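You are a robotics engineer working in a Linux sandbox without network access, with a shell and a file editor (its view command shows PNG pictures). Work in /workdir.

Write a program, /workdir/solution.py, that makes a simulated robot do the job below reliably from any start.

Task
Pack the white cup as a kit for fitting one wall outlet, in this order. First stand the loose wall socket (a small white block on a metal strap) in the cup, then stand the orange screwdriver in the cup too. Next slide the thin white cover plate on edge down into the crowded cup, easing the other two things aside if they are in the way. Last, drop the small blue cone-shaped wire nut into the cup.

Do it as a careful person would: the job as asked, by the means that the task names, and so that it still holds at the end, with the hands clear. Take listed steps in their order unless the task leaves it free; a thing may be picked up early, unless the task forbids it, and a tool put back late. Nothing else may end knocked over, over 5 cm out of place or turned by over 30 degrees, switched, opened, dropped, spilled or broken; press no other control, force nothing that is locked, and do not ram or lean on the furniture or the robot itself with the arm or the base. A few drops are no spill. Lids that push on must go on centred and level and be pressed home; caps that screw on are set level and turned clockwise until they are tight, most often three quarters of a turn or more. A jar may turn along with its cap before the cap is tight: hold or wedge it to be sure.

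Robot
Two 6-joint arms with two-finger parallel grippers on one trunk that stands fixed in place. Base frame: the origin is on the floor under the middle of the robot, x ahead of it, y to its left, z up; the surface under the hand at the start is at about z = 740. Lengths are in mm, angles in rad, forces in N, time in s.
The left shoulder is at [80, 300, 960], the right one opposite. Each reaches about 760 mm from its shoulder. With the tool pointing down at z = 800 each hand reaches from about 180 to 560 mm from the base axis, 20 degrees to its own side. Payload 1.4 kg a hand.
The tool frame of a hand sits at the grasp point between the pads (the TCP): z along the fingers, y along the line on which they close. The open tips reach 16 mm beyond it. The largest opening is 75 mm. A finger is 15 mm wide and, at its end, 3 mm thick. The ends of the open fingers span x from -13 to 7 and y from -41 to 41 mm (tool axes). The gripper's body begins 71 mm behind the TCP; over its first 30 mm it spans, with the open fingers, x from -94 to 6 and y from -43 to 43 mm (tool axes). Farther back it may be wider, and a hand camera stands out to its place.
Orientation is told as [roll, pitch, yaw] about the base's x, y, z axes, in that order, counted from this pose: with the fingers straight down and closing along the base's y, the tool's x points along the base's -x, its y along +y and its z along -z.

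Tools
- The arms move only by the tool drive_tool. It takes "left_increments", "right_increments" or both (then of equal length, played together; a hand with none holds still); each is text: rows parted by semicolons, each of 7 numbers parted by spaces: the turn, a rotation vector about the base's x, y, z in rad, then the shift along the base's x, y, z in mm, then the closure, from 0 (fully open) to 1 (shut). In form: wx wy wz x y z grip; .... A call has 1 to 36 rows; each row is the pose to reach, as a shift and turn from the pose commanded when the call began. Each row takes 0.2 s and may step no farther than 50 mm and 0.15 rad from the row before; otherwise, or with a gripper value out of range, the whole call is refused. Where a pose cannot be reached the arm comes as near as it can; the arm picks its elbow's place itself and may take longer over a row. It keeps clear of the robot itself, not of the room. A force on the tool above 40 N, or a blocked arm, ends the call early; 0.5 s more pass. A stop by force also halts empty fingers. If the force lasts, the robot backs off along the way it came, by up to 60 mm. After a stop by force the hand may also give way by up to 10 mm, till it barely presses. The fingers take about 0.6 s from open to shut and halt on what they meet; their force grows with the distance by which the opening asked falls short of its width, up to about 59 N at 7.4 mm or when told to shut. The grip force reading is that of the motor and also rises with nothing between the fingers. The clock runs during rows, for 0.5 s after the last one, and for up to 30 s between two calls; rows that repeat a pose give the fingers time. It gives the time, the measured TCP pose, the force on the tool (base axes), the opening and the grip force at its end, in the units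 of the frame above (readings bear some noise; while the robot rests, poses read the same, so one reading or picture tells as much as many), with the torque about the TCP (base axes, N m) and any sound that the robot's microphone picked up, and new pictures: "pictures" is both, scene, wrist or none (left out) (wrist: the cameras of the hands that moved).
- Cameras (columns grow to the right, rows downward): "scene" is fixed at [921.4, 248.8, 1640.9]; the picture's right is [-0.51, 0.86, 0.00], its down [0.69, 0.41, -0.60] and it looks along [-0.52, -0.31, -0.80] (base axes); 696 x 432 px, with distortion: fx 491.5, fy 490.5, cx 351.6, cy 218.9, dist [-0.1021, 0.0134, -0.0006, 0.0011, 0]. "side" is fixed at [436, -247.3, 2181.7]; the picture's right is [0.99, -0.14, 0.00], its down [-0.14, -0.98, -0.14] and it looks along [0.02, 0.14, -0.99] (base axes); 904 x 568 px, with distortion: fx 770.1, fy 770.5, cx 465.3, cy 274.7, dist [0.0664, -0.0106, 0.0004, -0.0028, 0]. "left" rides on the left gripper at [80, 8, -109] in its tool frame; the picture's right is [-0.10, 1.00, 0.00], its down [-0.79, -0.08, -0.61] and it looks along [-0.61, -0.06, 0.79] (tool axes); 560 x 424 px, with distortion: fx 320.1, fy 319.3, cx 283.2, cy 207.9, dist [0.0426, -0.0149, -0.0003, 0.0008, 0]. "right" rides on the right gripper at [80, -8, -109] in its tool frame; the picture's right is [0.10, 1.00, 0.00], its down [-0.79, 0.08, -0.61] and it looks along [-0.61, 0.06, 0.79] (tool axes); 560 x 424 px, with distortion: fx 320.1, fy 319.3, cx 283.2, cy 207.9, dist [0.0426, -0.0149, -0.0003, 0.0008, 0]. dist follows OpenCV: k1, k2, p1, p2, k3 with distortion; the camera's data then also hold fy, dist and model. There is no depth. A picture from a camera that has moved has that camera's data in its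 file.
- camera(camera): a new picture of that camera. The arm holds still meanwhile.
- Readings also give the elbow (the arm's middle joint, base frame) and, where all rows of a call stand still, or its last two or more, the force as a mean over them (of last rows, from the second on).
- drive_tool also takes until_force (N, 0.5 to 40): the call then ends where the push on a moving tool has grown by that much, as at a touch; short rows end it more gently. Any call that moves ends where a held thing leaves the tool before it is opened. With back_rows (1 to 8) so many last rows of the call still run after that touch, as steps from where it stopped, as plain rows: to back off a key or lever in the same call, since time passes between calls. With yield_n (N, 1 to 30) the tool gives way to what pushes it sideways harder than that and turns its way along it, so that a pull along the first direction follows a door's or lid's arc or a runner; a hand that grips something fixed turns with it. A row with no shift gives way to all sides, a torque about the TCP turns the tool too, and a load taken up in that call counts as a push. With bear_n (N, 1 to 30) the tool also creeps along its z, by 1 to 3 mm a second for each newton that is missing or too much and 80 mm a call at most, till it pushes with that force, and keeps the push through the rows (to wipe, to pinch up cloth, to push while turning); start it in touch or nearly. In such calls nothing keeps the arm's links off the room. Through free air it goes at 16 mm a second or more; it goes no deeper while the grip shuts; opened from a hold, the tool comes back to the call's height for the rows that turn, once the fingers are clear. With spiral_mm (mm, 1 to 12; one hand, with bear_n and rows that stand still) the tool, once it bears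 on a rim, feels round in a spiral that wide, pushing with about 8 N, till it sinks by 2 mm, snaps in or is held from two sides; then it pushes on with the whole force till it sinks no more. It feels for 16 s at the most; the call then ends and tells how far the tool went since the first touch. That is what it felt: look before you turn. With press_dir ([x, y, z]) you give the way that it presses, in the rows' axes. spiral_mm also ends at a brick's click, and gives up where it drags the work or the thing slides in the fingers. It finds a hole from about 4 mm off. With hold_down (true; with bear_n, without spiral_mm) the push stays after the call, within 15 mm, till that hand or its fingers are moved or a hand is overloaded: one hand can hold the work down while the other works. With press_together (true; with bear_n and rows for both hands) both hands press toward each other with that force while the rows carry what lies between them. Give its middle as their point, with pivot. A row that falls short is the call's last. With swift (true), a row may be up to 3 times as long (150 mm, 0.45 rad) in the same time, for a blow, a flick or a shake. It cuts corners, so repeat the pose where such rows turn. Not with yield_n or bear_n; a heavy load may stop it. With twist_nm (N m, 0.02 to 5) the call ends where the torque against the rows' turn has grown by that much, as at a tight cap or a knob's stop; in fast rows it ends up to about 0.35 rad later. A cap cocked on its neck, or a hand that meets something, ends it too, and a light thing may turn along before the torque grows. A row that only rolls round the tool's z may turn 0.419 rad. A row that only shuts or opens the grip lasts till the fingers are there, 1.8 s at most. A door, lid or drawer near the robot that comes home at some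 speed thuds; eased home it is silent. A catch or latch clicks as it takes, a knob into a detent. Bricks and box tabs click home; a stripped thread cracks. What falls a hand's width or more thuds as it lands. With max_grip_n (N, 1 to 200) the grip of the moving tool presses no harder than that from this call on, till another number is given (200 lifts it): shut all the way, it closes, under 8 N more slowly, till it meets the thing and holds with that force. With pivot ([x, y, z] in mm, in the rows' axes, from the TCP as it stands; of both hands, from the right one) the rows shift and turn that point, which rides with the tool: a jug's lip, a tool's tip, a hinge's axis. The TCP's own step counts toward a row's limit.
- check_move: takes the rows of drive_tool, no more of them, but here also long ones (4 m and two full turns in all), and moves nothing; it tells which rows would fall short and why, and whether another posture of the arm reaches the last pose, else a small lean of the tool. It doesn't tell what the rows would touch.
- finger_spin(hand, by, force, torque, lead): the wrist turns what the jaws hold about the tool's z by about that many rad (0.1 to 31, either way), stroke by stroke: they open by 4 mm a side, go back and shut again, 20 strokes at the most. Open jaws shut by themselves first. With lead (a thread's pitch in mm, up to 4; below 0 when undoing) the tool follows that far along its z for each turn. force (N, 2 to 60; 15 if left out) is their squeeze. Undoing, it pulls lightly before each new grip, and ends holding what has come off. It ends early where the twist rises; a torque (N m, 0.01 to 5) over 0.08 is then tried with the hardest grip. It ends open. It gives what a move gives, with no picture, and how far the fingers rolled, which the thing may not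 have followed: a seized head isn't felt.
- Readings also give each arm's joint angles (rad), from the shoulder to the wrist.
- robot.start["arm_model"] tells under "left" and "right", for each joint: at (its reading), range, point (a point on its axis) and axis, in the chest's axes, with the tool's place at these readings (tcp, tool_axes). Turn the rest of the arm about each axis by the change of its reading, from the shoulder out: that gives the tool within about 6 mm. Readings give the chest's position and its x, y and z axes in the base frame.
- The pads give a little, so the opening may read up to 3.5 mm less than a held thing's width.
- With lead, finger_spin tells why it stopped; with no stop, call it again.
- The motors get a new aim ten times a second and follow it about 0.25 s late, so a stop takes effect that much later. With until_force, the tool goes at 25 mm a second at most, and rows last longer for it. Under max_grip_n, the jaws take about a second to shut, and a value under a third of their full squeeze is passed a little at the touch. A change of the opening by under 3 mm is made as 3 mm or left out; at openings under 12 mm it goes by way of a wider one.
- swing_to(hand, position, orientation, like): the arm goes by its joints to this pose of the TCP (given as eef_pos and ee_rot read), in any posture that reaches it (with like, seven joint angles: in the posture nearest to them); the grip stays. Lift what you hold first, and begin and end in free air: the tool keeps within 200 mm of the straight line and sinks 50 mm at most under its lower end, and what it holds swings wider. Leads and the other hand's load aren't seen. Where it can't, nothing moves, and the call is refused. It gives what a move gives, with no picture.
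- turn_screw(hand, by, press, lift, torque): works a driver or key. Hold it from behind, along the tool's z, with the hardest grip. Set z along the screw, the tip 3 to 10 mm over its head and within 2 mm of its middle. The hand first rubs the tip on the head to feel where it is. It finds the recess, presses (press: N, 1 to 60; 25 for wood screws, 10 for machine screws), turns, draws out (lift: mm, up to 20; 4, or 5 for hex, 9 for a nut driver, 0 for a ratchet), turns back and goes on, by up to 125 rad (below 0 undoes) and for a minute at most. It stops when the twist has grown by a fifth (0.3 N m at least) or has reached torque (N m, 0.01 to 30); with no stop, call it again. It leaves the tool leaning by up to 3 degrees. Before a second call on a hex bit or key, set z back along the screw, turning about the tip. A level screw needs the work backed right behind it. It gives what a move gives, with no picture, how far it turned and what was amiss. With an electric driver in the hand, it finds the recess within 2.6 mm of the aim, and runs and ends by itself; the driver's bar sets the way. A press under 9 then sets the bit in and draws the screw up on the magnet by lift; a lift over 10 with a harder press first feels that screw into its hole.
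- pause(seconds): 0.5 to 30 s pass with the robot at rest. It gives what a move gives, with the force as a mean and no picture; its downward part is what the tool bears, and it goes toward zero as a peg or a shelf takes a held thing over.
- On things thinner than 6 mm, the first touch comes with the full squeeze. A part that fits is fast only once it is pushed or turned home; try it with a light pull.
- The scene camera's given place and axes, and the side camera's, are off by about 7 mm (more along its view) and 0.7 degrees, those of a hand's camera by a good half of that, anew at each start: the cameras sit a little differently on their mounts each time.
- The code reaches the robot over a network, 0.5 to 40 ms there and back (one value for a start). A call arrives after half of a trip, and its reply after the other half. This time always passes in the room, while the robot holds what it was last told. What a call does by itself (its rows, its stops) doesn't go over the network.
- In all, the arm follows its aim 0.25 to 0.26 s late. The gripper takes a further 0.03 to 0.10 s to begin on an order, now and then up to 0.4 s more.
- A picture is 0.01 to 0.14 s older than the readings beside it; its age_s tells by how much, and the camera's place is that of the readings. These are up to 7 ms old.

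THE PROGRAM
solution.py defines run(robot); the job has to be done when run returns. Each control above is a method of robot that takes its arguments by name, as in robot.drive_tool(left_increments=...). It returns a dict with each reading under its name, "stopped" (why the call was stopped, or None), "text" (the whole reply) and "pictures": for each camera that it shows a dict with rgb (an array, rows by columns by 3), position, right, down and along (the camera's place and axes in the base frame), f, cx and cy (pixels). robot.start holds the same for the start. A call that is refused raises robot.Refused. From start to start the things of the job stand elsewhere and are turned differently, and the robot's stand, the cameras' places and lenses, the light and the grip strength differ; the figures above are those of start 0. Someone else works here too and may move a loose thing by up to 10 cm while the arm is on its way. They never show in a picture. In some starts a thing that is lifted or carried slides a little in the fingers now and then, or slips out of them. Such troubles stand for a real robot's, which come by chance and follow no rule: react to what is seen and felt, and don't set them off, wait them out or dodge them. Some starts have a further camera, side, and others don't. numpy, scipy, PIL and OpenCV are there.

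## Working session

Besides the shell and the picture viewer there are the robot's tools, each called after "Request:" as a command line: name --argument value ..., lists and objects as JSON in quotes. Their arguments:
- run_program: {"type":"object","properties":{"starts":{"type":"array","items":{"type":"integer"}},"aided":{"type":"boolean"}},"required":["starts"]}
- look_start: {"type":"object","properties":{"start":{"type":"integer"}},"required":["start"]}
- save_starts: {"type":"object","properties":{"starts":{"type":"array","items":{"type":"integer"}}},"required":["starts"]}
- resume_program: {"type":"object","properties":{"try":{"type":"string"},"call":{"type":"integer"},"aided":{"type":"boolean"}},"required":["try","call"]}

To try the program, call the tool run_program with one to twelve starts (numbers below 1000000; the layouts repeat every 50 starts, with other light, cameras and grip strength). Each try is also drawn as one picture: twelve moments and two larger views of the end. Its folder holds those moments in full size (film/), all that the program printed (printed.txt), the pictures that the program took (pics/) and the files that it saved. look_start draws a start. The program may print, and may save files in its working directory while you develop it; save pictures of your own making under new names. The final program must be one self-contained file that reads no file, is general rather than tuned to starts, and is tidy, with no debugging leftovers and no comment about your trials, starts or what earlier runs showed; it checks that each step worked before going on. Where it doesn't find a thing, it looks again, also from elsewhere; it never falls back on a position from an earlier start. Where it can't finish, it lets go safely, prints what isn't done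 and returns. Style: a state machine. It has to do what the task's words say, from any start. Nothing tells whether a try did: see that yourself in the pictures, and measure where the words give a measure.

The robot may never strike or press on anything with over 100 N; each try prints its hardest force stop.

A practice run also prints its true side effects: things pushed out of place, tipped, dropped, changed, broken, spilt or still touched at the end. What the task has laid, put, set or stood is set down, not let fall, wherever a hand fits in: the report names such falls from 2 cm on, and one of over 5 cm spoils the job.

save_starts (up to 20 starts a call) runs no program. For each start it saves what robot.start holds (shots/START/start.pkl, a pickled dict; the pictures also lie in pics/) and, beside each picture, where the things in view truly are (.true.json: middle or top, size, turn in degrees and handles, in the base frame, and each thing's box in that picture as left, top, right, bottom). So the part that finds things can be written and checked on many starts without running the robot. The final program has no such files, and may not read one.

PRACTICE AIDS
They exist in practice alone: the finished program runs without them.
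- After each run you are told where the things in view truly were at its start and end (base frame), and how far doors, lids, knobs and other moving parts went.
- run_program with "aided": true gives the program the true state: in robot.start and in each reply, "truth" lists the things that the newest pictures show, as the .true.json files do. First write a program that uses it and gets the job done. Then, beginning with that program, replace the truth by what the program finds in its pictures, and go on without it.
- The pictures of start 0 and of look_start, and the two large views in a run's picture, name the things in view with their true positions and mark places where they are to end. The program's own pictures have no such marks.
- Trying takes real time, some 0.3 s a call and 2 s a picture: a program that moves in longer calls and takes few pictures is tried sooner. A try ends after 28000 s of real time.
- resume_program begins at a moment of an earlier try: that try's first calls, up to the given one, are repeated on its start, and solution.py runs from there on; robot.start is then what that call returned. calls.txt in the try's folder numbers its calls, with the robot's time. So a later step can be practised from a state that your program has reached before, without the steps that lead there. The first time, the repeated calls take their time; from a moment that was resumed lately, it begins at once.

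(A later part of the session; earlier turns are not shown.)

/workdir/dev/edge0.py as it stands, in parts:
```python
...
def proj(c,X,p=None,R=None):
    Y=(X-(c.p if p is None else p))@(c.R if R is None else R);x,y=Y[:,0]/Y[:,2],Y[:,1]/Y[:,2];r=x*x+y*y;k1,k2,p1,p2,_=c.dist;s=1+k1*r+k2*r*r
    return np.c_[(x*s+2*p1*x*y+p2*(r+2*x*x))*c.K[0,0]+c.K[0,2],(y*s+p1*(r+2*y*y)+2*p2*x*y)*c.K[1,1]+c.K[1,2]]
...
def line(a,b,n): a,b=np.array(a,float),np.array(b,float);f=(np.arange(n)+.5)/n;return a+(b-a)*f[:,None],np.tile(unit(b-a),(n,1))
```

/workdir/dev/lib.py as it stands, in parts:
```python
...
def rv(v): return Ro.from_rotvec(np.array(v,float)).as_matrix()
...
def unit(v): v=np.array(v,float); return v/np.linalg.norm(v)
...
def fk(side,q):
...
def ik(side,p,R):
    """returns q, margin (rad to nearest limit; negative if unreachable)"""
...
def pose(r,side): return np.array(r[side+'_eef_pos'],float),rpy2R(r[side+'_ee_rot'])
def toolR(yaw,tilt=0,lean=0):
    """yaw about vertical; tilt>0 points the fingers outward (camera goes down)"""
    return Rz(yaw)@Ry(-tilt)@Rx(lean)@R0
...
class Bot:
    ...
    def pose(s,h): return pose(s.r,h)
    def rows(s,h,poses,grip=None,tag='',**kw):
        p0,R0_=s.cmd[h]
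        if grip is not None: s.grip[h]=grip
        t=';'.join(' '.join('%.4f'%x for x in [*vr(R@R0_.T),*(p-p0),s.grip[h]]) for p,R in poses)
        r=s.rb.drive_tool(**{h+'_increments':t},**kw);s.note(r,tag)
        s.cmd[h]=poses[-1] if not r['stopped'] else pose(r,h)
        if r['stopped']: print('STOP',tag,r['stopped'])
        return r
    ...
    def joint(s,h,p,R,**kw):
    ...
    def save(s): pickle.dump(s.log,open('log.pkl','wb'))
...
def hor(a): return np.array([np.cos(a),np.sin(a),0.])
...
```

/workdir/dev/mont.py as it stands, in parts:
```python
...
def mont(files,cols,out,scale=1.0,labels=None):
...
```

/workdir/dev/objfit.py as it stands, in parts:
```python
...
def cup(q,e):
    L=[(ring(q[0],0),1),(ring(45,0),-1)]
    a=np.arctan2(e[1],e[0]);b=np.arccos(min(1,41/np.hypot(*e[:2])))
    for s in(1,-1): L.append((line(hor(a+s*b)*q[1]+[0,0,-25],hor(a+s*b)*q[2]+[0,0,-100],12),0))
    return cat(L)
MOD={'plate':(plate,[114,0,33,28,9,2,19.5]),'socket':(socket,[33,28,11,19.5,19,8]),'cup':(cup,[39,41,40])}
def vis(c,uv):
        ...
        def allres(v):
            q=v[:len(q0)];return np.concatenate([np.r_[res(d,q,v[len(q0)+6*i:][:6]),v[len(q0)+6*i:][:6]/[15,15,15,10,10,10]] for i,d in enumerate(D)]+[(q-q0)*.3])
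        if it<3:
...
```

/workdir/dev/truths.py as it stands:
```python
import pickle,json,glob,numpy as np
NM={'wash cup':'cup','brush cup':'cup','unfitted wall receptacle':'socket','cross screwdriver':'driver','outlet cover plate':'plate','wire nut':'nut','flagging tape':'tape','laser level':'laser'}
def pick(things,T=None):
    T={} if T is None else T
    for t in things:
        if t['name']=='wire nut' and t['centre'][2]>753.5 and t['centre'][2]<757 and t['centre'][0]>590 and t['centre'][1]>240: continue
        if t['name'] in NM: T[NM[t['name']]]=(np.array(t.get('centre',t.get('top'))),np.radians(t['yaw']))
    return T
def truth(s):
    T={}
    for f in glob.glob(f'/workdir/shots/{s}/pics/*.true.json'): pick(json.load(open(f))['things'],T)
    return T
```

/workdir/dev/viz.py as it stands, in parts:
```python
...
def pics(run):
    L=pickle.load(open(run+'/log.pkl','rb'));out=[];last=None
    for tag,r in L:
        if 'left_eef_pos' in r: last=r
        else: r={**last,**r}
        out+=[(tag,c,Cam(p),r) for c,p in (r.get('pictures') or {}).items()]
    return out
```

```bash
cd /workdir; sed -e 's/L=\[(ring(q\[0\],0),1),(ring(45,0),-1)\]/L=[(ring(q[0],0),1),(ring(q[3],0),-1)]/' -e "s/'cup':(cup,\[39,41,40\])/'cup':(cup,[41,43.5,39.5,48.7])/" -e 's/(q-q0)\*.3/(q-q0)*.05/' -e 's/\[15,15,15,10,10,10\]/[9,9,9,5,5,5]/g' dev/objfit.py > dev/objfit2.py; python3 dev/objfit2.py cup | cut -c1-110
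```

```text
cup [41.17, 43.55, 40.01, 49.01]
2 l tcp err [-0.1  1.4 -4.9] rot err(tool) [ 1.1  0.6 -1.1] obj shift [ 1.  -0.3  6.4] res 0.43 q [ 0.3  0.1  
2 l tcp err [ 0.3  4.9 -3.5] rot err(tool) [ 1.3  0.6 -0.6] obj shift [ 1.3 -3.   3.9] res 0.29 q [ 0.3  0.9  
2 r tcp err [ 19.3 -11.3   1.4] rot err(tool) [-4.7 -1.2 -4.8] obj shift [-4.8 -0.7 -4.8] res 0.31 q [ 0.6  0.
2 r tcp err [ 2.5 -1.1  1.6] rot err(tool) [-1.6 -0.9 -0.5] obj shift [-0.4 -1.7 -3.2] res 0.27 q [ 0.6  0.8  
4 l tcp err [-0.4 -0.6 -1. ] rot err(tool) [-2.   0.7  2.2] obj shift [-0.1 -1.3  2.4] res 0.32 q [ 0.1 -0.1  
4 l tcp err [-0.4  0.5 -0.3] rot err(tool) [-2.2 -0.9  1.9] obj shift [-0.8 -3.2 -0.4] res 0.25 q [ 0.4 -0.   
4 r tcp err [-3.2 -3.1 -4.9] rot err(tool) [ 1.7  1.8 -0.3] obj shift [0.3 6.7 9.9] res 0.47 q [ 0.7  0.3  1.8
4 r tcp err [ 3.4 -5.7 -7.4] rot err(tool) [ 0.8  1.9 -2.3] obj shift [-2.7  7.3 10.5] res 0.42 q [0.9 0.5 1.7
7 l tcp err [  6.3 -13.1 -12.6] rot err(tool) [-2.  -1.1  2.3] obj shift [-9.  10.8 10. ] res 0.25 q [ 0.2  0.
7 l tcp err [ -0.7 -19.1  -9.1] rot err(tool) [-0.1 -2.   0.2] obj shift [-1.3 19.8  4.2] res 0.25 q [ 0.3  0.
7 r tcp err [ 5.7  3.9 13.4] rot err(tool) [-1.3  1.6  1.5] obj shift [ -2.4  -4.7 -10.8] res 0.48 q [ 0.5  0.
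7 r tcp err [-1.8 -0.6  3.1] rot err(tool) [-2.  -2.   2.5] obj shift [ 0.2 -4.2 -8.4] res 0.41 q [0.7 0.7 1.3
13 l tcp err [-0.8 -0.2 -0.2] rot err(tool) [ 0.7 -0.7  0.2] obj shift [ 0.1  1.4 -1.1] res 0.31 q [-0.1 -0.2 
13 l tcp err [  6.8 -19.1   0.4] rot err(tool) [ -5.7  -0.6 -10.4] obj shift [ 0.2 -0.9 -1.5] res 0.35 q [-0. 
13 r tcp err [ -3.   -3.8 -12.2] rot err(tool) [ 0.9 -3.4 -0.9] obj shift [0.9 2.  1.7] res 0.37 q [ 1.   0.8 
13 r tcp err [-1.5 -4.6 -7.9] rot err(tool) [ 0.1 -2.7 -0.2] obj shift [0.9 2.3 0.4] res 0.33 q [ 0.8  0.9  1.
17 l tcp err [ -1.7   5.5 -11.9] rot err(tool) [ 0.2  3.9 -0.5] obj shift [ 5.9 -9.  21.8] res 0.26 q [ 0.6  0
17 l tcp err [-2.7  5.5 -7.8] rot err(tool) [ 2.   2.8 -0.9] obj shift [ 7.6 -7.5 14.6] res 0.22 q [ 0.5  0.4 
17 r tcp err [-22.4   7.7  -3.1] rot err(tool) [-1.3 -2.7  1.4] obj shift [ 20.1 -10.3  -5. ] res 0.21 q [ 0.8
17 r tcp err [19.5 -5.1 13.9] rot err(tool) [ 0.1  0.8 -1.4] obj shift [-17.2   4.5 -11.8] res 0.30 q [0.7 0.1
25 l tcp err [ 1.  -0.5 -0.8] rot err(tool) [-2.4 -0.   1.6] obj shift [-3.3 -2.9  1.2] res 0.26 q [ 0.3  0.2 
25 l tcp err [0.8 1.1 1.4] rot err(tool) [-2.5 -1.1  1.4] obj shift [-3.5 -4.4 -3. ] res 0.26 q [0.4 0.2 1.8 0
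25 r tcp err [  6.3 -11.1  -4.9] rot err(tool) [ 1.   0.7 -3.7] obj shift [-3.4  9.4  8.2] res 0.34 q [0.8 0.3
25 r tcp err [ 1.4 -3.7 -3.1] rot err(tool) [ 2.1  1.  -2.1] obj shift [-0.5  7.   6.3] res 0.30 q [0.8 0.7 0.
```

```bash
cd /workdir; cat > dev/rect.py <<'E'
from edge0 import *
V,off=pickle.load(open('dev/fing.pkl','rb'))
out={'driver':[],'nut':[]}
for s in (4,7,13,17,25):
    T=pickle.load(open(f'runs/004_start{s}/T.pkl','rb'))
    for tag,n,c,r in pics(f'runs/004_start{s}'):
        if tag not in out: continue
        p,R=pose(r,n);o=off[(s,n)];c.p=c.p+R@o[:3];c.R=R@rv(o[3:]/100)@R.T@c.R
        P,y=T[tag]
        if tag=='driver': a=hor(y);W,H,k=125,32,4
        else: a=np.array([0,0,1.]);W,H,k=25,22,4
        b=unit(np.cross(a,c.p-P))
        U,Vv=np.meshgrid(np.arange(-W,W,1/k),np.arange(-H,H,1/k))
        uv=proj(c,(P+U[...,None]*a+Vv[...,None]*b).reshape(-1,3)).reshape(*U.shape,2).astype(np.float32)
        im=cv2.remap(c.rgb[:,:,::-1],uv[...,0],uv[...,1],cv2.INTER_CUBIC)
        for x in range(0,2*W,10): cv2.line(im,(x*k,0),(x*k,12 if x%50==0 else 5),(0,255,255))
        out[tag].append(im)
mont(out['driver'][:6],2,'dev/m1.png',0.95);a=cv2.imread('dev/m1.png');mont(out['nut'],10,'dev/m2.png',0.95);b=cv2.imread('dev/m2.png');cv2.imwrite('dev/m1.png',np.vstack([a,b]))
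E
python3 dev/rect.py
cat > solution.py <<'E'
import sys,os
sys.path.insert(0,'/workdir/dev')
from lib import *
from truths import pick
def run(robot):
    b=Bot(robot);h='left'
    T=pick(robot.start['truth']);rec=[]
    try:
        R=toolR(-0.4,0.1);p=T['plate'][0]+[-10,5,70]
        b.joint(h,p+[0,0,100],R);b.line(h,p)
        q=ik(h,p,R)[0]
        for j in range(6):
            for d in (0.03,0.04,0.03,0.015,0,-0.015,-0.03,-0.015,0):
                qq=q.copy();qq[j]+=d*(1 if j<3 else 1.5);P,RR=fk(h,qq)[:2]
                r=b.rows(h,[(P,RR)],tag=f'j{j}',pictures='wrist');rec.append((j,qq,ik(h,*b.pose(h))[0]))
        pickle.dump(rec,open('rec.pkl','wb'))
    finally:
        b.save();pickle.dump(T,open('T.pkl','wb'))
E
```

```text
(no output)
```

View /workdir/dev/m1.png

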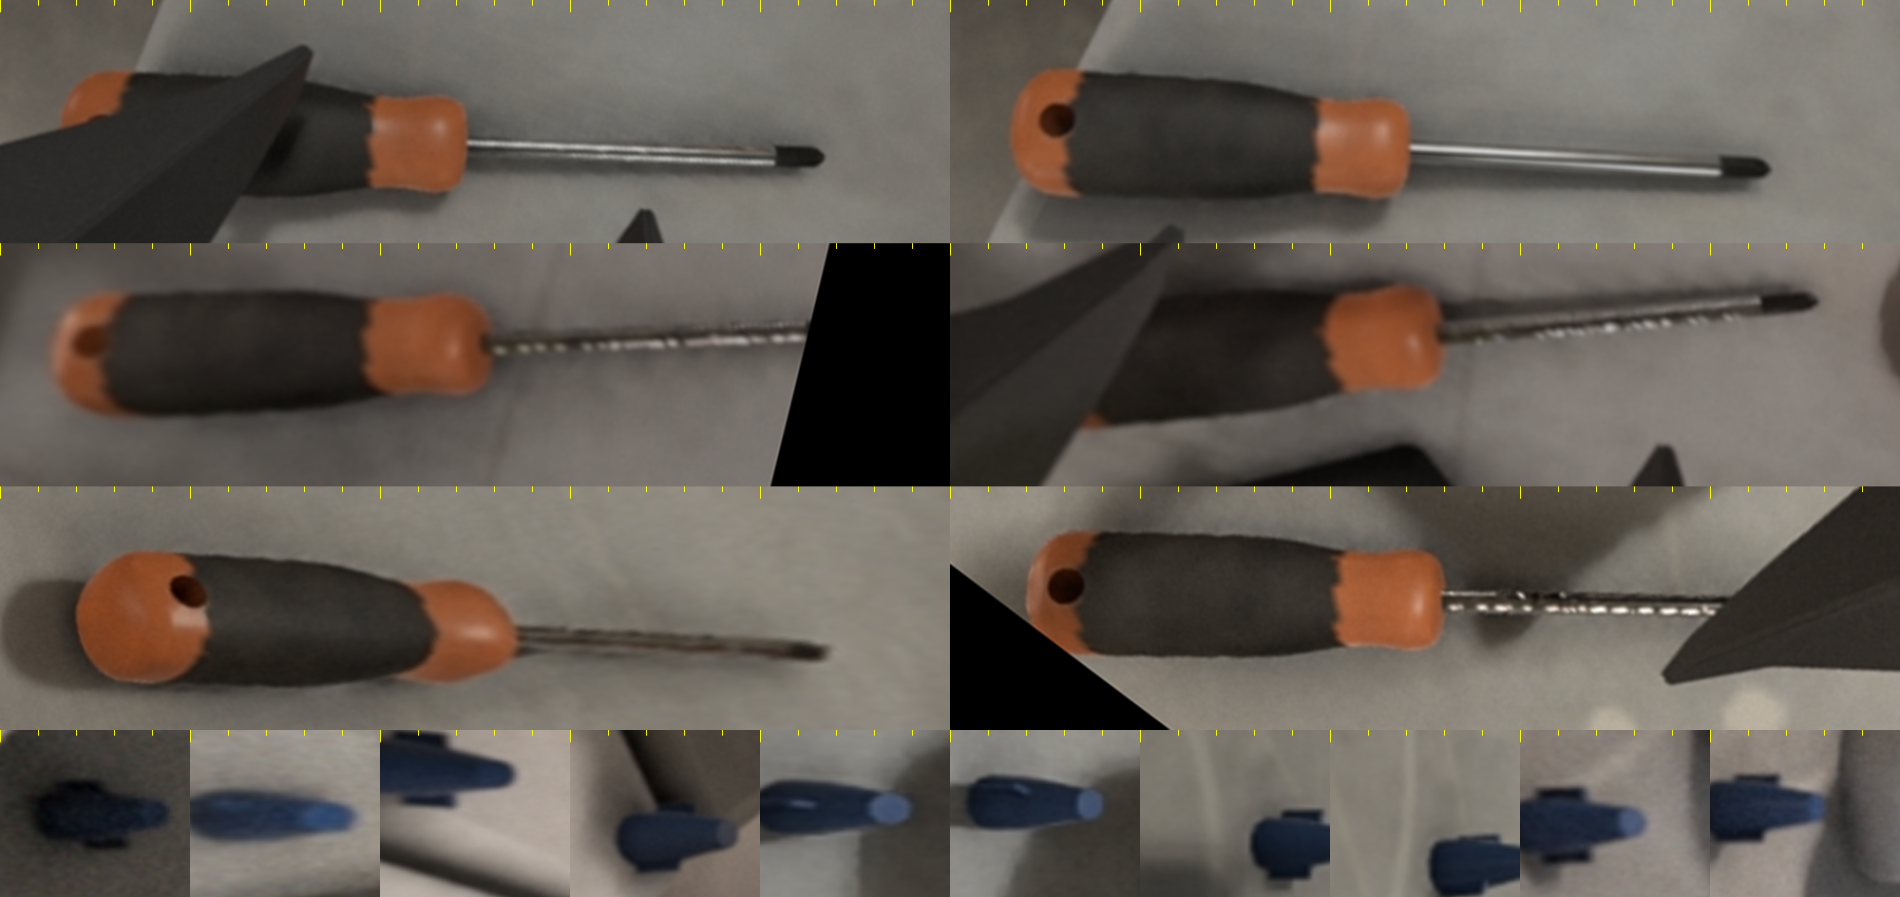

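Request:
run_program --starts '[7]' --aided true

```text
start 7: the program crashed; ended at 0 s after 0 calls; force stops 0; side effects: none; picture: runs/005_start7/film.png
truly, at the start (base frame, mm): unfitted wall receptacle middle [435.0, 319.0, 752.0], turned 30.0 degrees; wash cup top [645.0, 90.0, 744.0], turned -157.0 degrees; cross screwdriver middle [481.0, -330.0, 755.0], turned 91.0 degrees; outlet cover plate middle [482.0, 47.0, 743.0], turned -14.0 degrees; wire nut middle [322.0, 178.0, 752.0], turned -52.0 degrees; pendulum lock middle [539.0, -390.0, 787.0], turned to -0.0 degrees (shut 0.0, open 44.0); laser level switch middle [574.0, -389.0, 841.0], turned to -0.0 degrees (shut 0.0, open 44.0); flagging tape middle [490.0, -140.0, 755.0], turned -90.0 degrees; laser level middle [580.0, -400.0, 787.0], turned -75.0 degrees; wire nut middle [654.0, 374.0, 755.0], turned -97.0 degrees; stud finder middle [420.0, -580.0, 756.0], turned 70.0 degrees; wire nut middle [682.0, 342.0, 755.0], turned -87.0 degrees; stud finder switch middle [405.0, -620.0, 778.0], turned to -0.0 degrees (shut 0.0, open 44.0); wire nut middle [654.0, 469.0, 755.0], turned -180.0 degrees; brush cup middle [645.0, 90.0, 795.0], turned -157.0 degrees; wire nut middle [710.0, 311.0, 755.0], turned -171.0 degrees
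truly, at the end (base frame, mm): unfitted wall receptacle middle [435.0, 319.0, 752.0], turned 30.0 degrees; wash cup top [645.0, 90.0, 744.0], turned -157.0 degrees; cross screwdriver middle [481.0, -330.0, 755.0], turned 91.0 degrees; outlet cover plate middle [482.0, 47.0, 743.0], turned -14.0 degrees; wire nut middle [322.0, 178.0, 752.0], turned -52.0 degrees; pendulum lock middle [539.0, -390.0, 787.0], turned to -0.0 degrees (shut 0.0, open 44.0); laser level switch middle [574.0, -389.0, 841.0], turned to -0.0 degrees (shut 0.0, open 44.0); flagging tape middle [490.0, -140.0, 755.0], turned -90.0 degrees; laser level middle [580.0, -400.0, 787.0], turned -75.0 degrees; wire nut middle [654.0, 374.0, 755.0], turned -97.0 degrees; stud finder middle [420.0, -580.0, 756.0], turned 70.0 degrees; wire nut middle [682.0, 342.0, 755.0], turned -87.0 degrees; stud finder switch middle [405.0, -620.0, 778.0], turned to -0.0 degrees (shut 0.0, open 44.0); wire nut middle [654.0, 469.0, 755.0], turned -180.0 degrees; brush cup middle [645.0, 90.0, 795.0], turned -157.0 degrees; wire nut middle [710.0, 311.0, 755.0], turned -171.0 degrees
truly, parts that move: pendulum lock turns from 0 (shut) to 44 (open) degrees: -0 at the start, -0 to -0 on the way, -0 at the end; laser level switch turns from 0 (shut) to 44 (open) degrees: -0 at the start, -0 to -0 on the way, -0 at the end; stud finder switch turns from 0 (shut) to 44 (open) degrees: -0 at the start, -0 to -0 on the way, -0 at the end
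Traceback (most recent call last):
  File "solution.py", line 10, in run
    b.joint(h,p+[0,0,100],R);b.line(h,p)
    ~~~~~~~^^^^^^^^^^^^^^^^^
  File "/workdir/dev/lib.py", line 94, in joint
    assert qb is not None and m>0,('unreach',p,m)
           ^^^^^^^^^^^^^^^^^^^^^^
AssertionError: ('unreach', array([472.,  52., 913.]), np.float64(-1.0222945296009482))
```

```bash
cd /workdir; ls; ls dev dev/src runs; cat dev/lib.py
```

```text
dev
pics
runs
shots
solution.py
start0
dev:
__pycache__
edge0.py
fing.pkl
fingfit.py
lib.py
m1.png
m2.png
m_cup.png
m_plate.png
m_socket.png
mont.py
objfit.py
objfit2.py
rect.py
src
summ.py
truths.py
viz.py

dev/src:

runs:
003_start0
004_start13
004_start17
004_start2
004_start25
004_start4
004_start7
005_start7
import numpy as np, pickle, cv2
from scipy.spatial.transform import Rotation as Ro
np.set_printoptions(precision=1,suppress=True,linewidth=200)
R0=np.diag([-1.,1,-1])
def rv(v): return Ro.from_rotvec(np.array(v,float)).as_matrix()
def vr(R): return Ro.from_matrix(R).as_rotvec()
def Rx(a): return rv([a,0,0])
def Ry(a): return rv([0,a,0])
def Rz(a): return rv([0,0,a])
def rpy2R(e): return Ro.from_euler('xyz',e).as_matrix()@R0
def R2rpy(R): return Ro.from_matrix(R@R0).as_euler('xyz')
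def unit(v): v=np.array(v,float); return v/np.linalg.norm(v)
SG={'left':1,'right':-1}
LIM=np.array([[-2.58309,3.01942],[-1.53589,2.05949],[0.03491,3.05433],[-1.53589,1.53589],[0.03491,3.10669],[-2.05949,2.05949]])
def fk(side,q):
    s=SG[side]
    P=np.array([[60,300*s,919],[80,300*s,960],[80,300*s,1224],[325,300*s,1284],[399,300*s,1284],[434.3,300*s,1284],[565.3,300*s,1240]],float)
    A=np.array([[0,0,-s],[0,1,0],[0,1,0],[0,1,0],[0,0,-s],[-s,0,0]],float)
    R=np.array([[0,0,1],[0,1,0],[-1,0,0]],float)
    d=np.array(q)-[0,0,np.pi/2,0,np.pi/2,0]
    for i in range(6):
        r=rv(A[i]*d[i]);P[i+1:]=(P[i+1:]-P[i])@r.T+P[i];A[i+1:]=A[i+1:]@r.T;R=r@R
    return P[-1],R,P,A
L1,L2,A2=264.,np.hypot(245,60),np.arctan2(60,245)
def ik(side,p,R):
    """returns q, margin (rad to nearest limit; negative if unreachable)"""
    s=SG[side]
    P=np.array(p)-166.3*R[:,2]-44*R[:,0]
    a=np.arctan2(P[1]-300*s,P[0]-60)
    Rl=Rz(-a)@R; z=Rl[:,2]
    pit=np.arctan2(-z[2],z[0]); yaw=np.arcsin(np.clip(z[1],-1,1))
    r=np.hypot(P[0]-60,P[1]-300*s)-20-74*np.cos(pit); h=P[2]-960+74*np.sin(pit)
    D=np.hypot(r,h)
    c=(D*D-L1*L1-L2*L2)/(2*L1*L2)
    if abs(c)>1: return None,-1-(abs(c)-1)
    e=np.arccos(c)
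    el=np.arctan2(h,r)+np.arctan2(L2*np.sin(e),L1+L2*np.cos(e))
    q2=np.pi/2-el; q3=e+A2
    q4=pit-q2-(q3-np.pi/2)
    q4=(q4+np.pi)%(2*np.pi)-np.pi
    M=(Ry(pit)@Rz(yaw)@np.array([[0,0,1],[0,1,0],[-1,0,0.]])).T@Rl
    roll=np.arctan2(M[1,0],M[0,0])
    q=np.array([-s*a,q2,q3,q4,np.pi/2-s*yaw,-s*roll])
    return q,min(np.min(np.minimum(q-LIM[:,0],LIM[:,1]-q)),e)
def q6(r,side): return np.delete(np.array(r[side+'_joint angles']),2)
def pose(r,side): return np.array(r[side+'_eef_pos'],float),rpy2R(r[side+'_ee_rot'])
def toolR(yaw,tilt=0,lean=0):
    """yaw about vertical; tilt>0 points the fingers outward (camera goes down)"""
    return Rz(yaw)@Ry(-tilt)@Rx(lean)@R0
CAMP={'left':np.array([80,8,-109.]),'right':np.array([80,-8,-109.])}
class Cam:
    def __init__(s,d):
        s.p=np.array(d['position'],float);R=np.array([d['right'],d['down'],d['along']],float).T
        u,_,v=np.linalg.svd(R);s.R=u@v
        s.K=np.array([[d['f'],0,d['cx']],[0,d.get('fy',d['f']),d['cy']],[0,0,1]]);s.dist=np.array(d.get('dist',np.zeros(5)),float);s.rgb=d.get('rgb')
    def proj(s,X):
        X=(np.array(X,float).reshape(-1,3)-s.p)@s.R
        return cv2.projectPoints(X,np.zeros(3),np.zeros(3),s.K,s.dist)[0].reshape(-1,2)
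    def ray(s,uv):
        n=cv2.undistortPoints(np.array(uv,float).reshape(-1,1,2),s.K,s.dist).reshape(-1,2)
        return np.c_[n,np.ones(len(n))]@s.R.T
    def onz(s,uv,z):
        d=s.ray(uv);return s.p+d*((z-s.p[2])/d[:,2:3])
class Bot:
    def __init__(s,robot):
        s.rb=robot;s.r=robot.start;s.log=[]
        s.cmd={h:pose(s.r,h) for h in SG};s.grip={h:max(0,1-s.r[h+'_opening']/75) if s.r[h+'_opening']<73 else 0. for h in SG}
        s.truth={};s.note(s.r,'start')
    def note(s,r,tag):
        s.r=r;s.log.append((tag,r))
        for t in r.get('truth') or []:
            if t['name']=='wire nut' and t['centre'][2]>753.5 and t['centre'][0]>590 and t['centre'][1]>300: continue
            s.truth[t['name']]=t
        return r
    def pose(s,h): return pose(s.r,h)
    def rows(s,h,poses,grip=None,tag='',**kw):
        p0,R0_=s.cmd[h]
        if grip is not None: s.grip[h]=grip
        t=';'.join(' '.join('%.4f'%x for x in [*vr(R@R0_.T),*(p-p0),s.grip[h]]) for p,R in poses)
        r=s.rb.drive_tool(**{h+'_increments':t},**kw);s.note(r,tag)
        s.cmd[h]=poses[-1] if not r['stopped'] else pose(r,h)
        if r['stopped']: print('STOP',tag,r['stopped'])
        return r
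    def line(s,h,p,R=None,step=40,astep=0.12,grip=None,hold=0,**kw):
        p0,Ra=s.cmd[h];R=Ra if R is None else R;p=np.array(p,float)
        w=vr(R@Ra.T);n=max(1,int(np.ceil(max(np.linalg.norm(p-p0)/step,np.linalg.norm(w)/astep))))
        P=[(p0+(p-p0)*k/n,rv(w*k/n)@Ra) for k in range(1,n+1)]+[(p,R)]*hold
        for i in range(0,len(P),36):
            r=s.rows(h,P[i:i+36],grip,**kw)
            if r['stopped']: break
        return r
    def joint(s,h,p,R,**kw):
        qa,_=ik(h,*s.cmd[h]);qb,m=ik(h,p,R)
        assert qb is not None and m>0,('unreach',p,m)
        for n in range(1,200):
            P=[s.cmd[h]]+[fk(h,qa+(qb-qa)*k/n)[:2] for k in range(1,n+1)]
            if all(np.linalg.norm(a[0]-b[0])<45 and np.linalg.norm(vr(a[1]@b[1].T))<0.14 for a,b in zip(P,P[1:])): break
        P=P[1:]
        for i in range(0,len(P),36):
            r=s.rows(h,P[i:i+36],**kw)
            if r['stopped']: break
        return r
    def cam(s,c,tag=''):
        r=s.rb.camera(camera=c);s.log.append((tag,r));
        if r.get('left_eef_pos') is not None: s.note(r,tag);s.log.pop()
        return Cam(r['pictures'][c])
    def show(s,h,tag=''):
        p,R=s.pose(h);c,Rc=s.cmd[h]
        print(tag,h,'t',s.r['clock'],'pos',p,'err',p-c,'rot',np.degrees(vr(R@Rc.T)),'F',s.r[h+'_ft_force'],'open',s.r[h+'_opening'],s.r[h+'_finger_force'])
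    def save(s): pickle.dump(s.log,open('log.pkl','wb'))
def gR(u,phi):
    z=np.cos(phi)*u-np.sin(phi)*np.array([0,0,1]);x=np.sin(phi)*u+np.cos(phi)*np.array([0,0,1]);return np.c_[x,np.cross(z,x),z]
def hor(a): return np.array([np.cos(a),np.sin(a),0.])
def azim(h,p): return np.arctan2(p[1]-300*SG[h],p[0]-60)
def camaxis(h,up): return rv([0,np.radians(up),0])@unit([-0.61,-0.06*SG[h],0.79])
```

```bash
cd /workdir/dev; cat viz.py mont.py truths.py edge0.py; cat ../solution.py
```

```text
import sys;sys.path.insert(0,'/workdir/dev')
from lib import *
from mont import mont
def circ(r,z,n=48): a=np.linspace(0,2*np.pi,n+1);return np.c_[r*np.cos(a),r*np.sin(a),np.full(n+1,z)]
def rect(a,b,z,cx=0,cy=0): return np.array([[cx-a/2,cy-b/2,z],[cx+a/2,cy-b/2,z],[cx+a/2,cy+b/2,z],[cx-a/2,cy+b/2,z],[cx-a/2,cy-b/2,z]])
def shapes(t):
    n=t['name']
    if n=='wash cup': c=np.array(t['top'])-[0,0,4];L=[circ(45,110),circ(39,110),circ(38,0)]
    elif 'size' in t and 'centre' in t:
        c=np.array(t['centre']);a,b,h=t['size'];L=[rect(a,b,h/2),rect(a,b,-h/2)]
    else: return []
    return [l@Rz(np.radians(t['yaw'])).T+c for l in L]
def draw(cam,lines,s=2,col=(0,255,0),im=None):
    if im is None: im=cv2.resize(cam.rgb[:,:,::-1],None,fx=s,fy=s,interpolation=cv2.INTER_CUBIC)
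    for l in lines:
        if ((np.array(l)-cam.p)@cam.R[:,2]).min()<20: continue
        uv=(cam.proj(l)+.5)*s-.5
        if np.abs(uv).max()>1e4: continue
        cv2.polylines(im,[np.round(uv*16).astype(np.int32)],False,col,1,cv2.LINE_AA,4)
    return im
def crop(rgb,x0,y0,x1,y1,s,gain=1.0,grid=10):
    im=cv2.resize(np.clip(rgb[y0:y1,x0:x1,::-1]*float(gain),0,255).astype(np.uint8),None,fx=s,fy=s,interpolation=cv2.INTER_CUBIC)
    for x in range((x0//grid+1)*grid,x1,grid):
        X=int((x-x0+.5)*s);cv2.line(im,(X,0),(X,8),(0,255,255));
        if x%(2*grid)==0: cv2.putText(im,str(x),(X-12,20),0,.4,(0,255,255))
    for y in range((y0//grid+1)*grid,y1,grid):
        Y=int((y-y0+.5)*s);cv2.line(im,(0,Y),(8,Y),(0,255,255))
        if y%(2*grid)==0: cv2.putText(im,str(y),(9,Y+4),0,.4,(0,255,255))
    return im
def pics(run):
    L=pickle.load(open(run+'/log.pkl','rb'));out=[];last=None
    for tag,r in L:
        if 'left_eef_pos' in r: last=r
        else: r={**last,**r}
        out+=[(tag,c,Cam(p),r) for c,p in (r.get('pictures') or {}).items()]
    return out
import sys,cv2,numpy as np
def mont(files,cols,out,scale=1.0,labels=None):
    ims=[cv2.imread(f) if isinstance(f,str) else f for f in files]
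    h=max(i.shape[0] for i in ims);w=max(i.shape[1] for i in ims)
    rows=(len(ims)+cols-1)//cols
    M=np.zeros((rows*h,cols*w,3),np.uint8)
    for k,i in enumerate(ims):
        r,c=divmod(k,cols);M[r*h:r*h+i.shape[0],c*w:c*w+i.shape[1]]=i
        if labels is not None: cv2.putText(M,str(labels[k]),(c*w+5,r*h+22),0,0.7,(0,255,255),2)
    if scale!=1: M=cv2.resize(M,None,fx=scale,fy=scale,interpolation=cv2.INTER_AREA if scale<1 else cv2.INTER_CUBIC)
    cv2.imwrite(out,M)
if __name__=='__main__':
    fs=sys.argv[4:]
    mont(fs,int(sys.argv[1]),sys.argv[3],float(sys.argv[2]),[f.split('/')[-1][:-4] for f in fs])
import pickle,json,glob,numpy as np
NM={'wash cup':'cup','brush cup':'cup','unfitted wall receptacle':'socket','cross screwdriver':'driver','outlet cover plate':'plate','wire nut':'nut','flagging tape':'tape','laser level':'laser'}
def pick(things,T=None):
    T={} if T is None else T
    for t in things:
        if t['name']=='wire nut' and t['centre'][2]>753.5 and t['centre'][2]<757 and t['centre'][0]>590 and t['centre'][1]>240: continue
        if t['name'] in NM: T[NM[t['name']]]=(np.array(t.get('centre',t.get('top'))),np.radians(t['yaw']))
    return T
def truth(s):
    T={}
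    for f in glob.glob(f'/workdir/shots/{s}/pics/*.true.json'): pick(json.load(open(f))['things'],T)
    return T
import sys;sys.path.insert(0,'/workdir/dev')
from viz import *
from truths import pick
from scipy.optimize import least_squares
def prep(c,sig=0.9):
    g=cv2.GaussianBlur(c.rgb.astype(np.float32).mean(2),(0,0),sig);g=np.log(g+20)
    c.gx=cv2.Sobel(g,cv2.CV_32F,1,0)/8;c.gy=cv2.Sobel(g,cv2.CV_32F,0,1)/8;c.g=g
def proj(c,X,p=None,R=None):
    Y=(X-(c.p if p is None else p))@(c.R if R is None else R);x,y=Y[:,0]/Y[:,2],Y[:,1]/Y[:,2];r=x*x+y*y;k1,k2,p1,p2,_=c.dist;s=1+k1*r+k2*r*r
    return np.c_[(x*s+2*p1*x*y+p2*(r+2*x*x))*c.K[0,0]+c.K[0,2],(y*s+p1*(r+2*y*y)+2*p2*x*y)*c.K[1,1]+c.K[1,2]]
def samp(im,uv): return cv2.remap(im,uv[...,0].astype(np.float32),uv[...,1].astype(np.float32),cv2.INTER_LINEAR,borderValue=0)
def search(c,uv,t,pol,rng):
    t=t/np.linalg.norm(t,axis=1,keepdims=True);n=np.c_[t[:,1],-t[:,0]]
    o=np.arange(-rng,rng+.01,.25);S=0
    for a in(-1.5,0,1.5):
        P=uv[:,None]+n[:,None]*o[None,:,None]+t[:,None]*a
        S=S+(samp(c.gx,P)*n[:,:1]+samp(c.gy,P)*n[:,1:])/3
    S=np.where(pol[:,None]==0,np.abs(S),S*pol[:,None])
    k=np.argmax(S*np.exp(-.5*(o/rng)**2),1);i=np.arange(len(uv))
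    for _ in range(4):
        k=np.clip(k,1,len(o)-2);k=k+(S[i,k+1]>S[i,k])*1-((S[i,k-1]>S[i,k])&(S[i,k+1]<=S[i,k]))*1
    ok=(k>0)&(k<len(o)-1);s=S[i,k]*ok
    return uv+n*o[k][:,None],n,np.clip(s/0.02,0,1)
def line(a,b,n): a,b=np.array(a,float),np.array(b,float);f=(np.arange(n)+.5)/n;return a+(b-a)*f[:,None],np.tile(unit(b-a),(n,1))
import sys,os
sys.path.insert(0,'/workdir/dev')
from lib import *
from truths import pick
def run(robot):
    b=Bot(robot);h='left'
    T=pick(robot.start['truth']);rec=[]
    try:
        R=toolR(-0.4,0.1);p=T['plate'][0]+[-10,5,70]
        b.joint(h,p+[0,0,100],R);b.line(h,p)
        q=ik(h,p,R)[0]
        for j in range(6):
            for d in (0.03,0.04,0.03,0.015,0,-0.015,-0.03,-0.015,0):
                qq=q.copy();qq[j]+=d*(1 if j<3 else 1.5);P,RR=fk(h,qq)[:2]
                r=b.rows(h,[(P,RR)],tag=f'j{j}',pictures='wrist');rec.append((j,qq,ik(h,*b.pose(h))[0]))
        pickle.dump(rec,open('rec.pkl','wb'))
    finally:
        b.save();pickle.dump(T,open('T.pkl','wb'))
```

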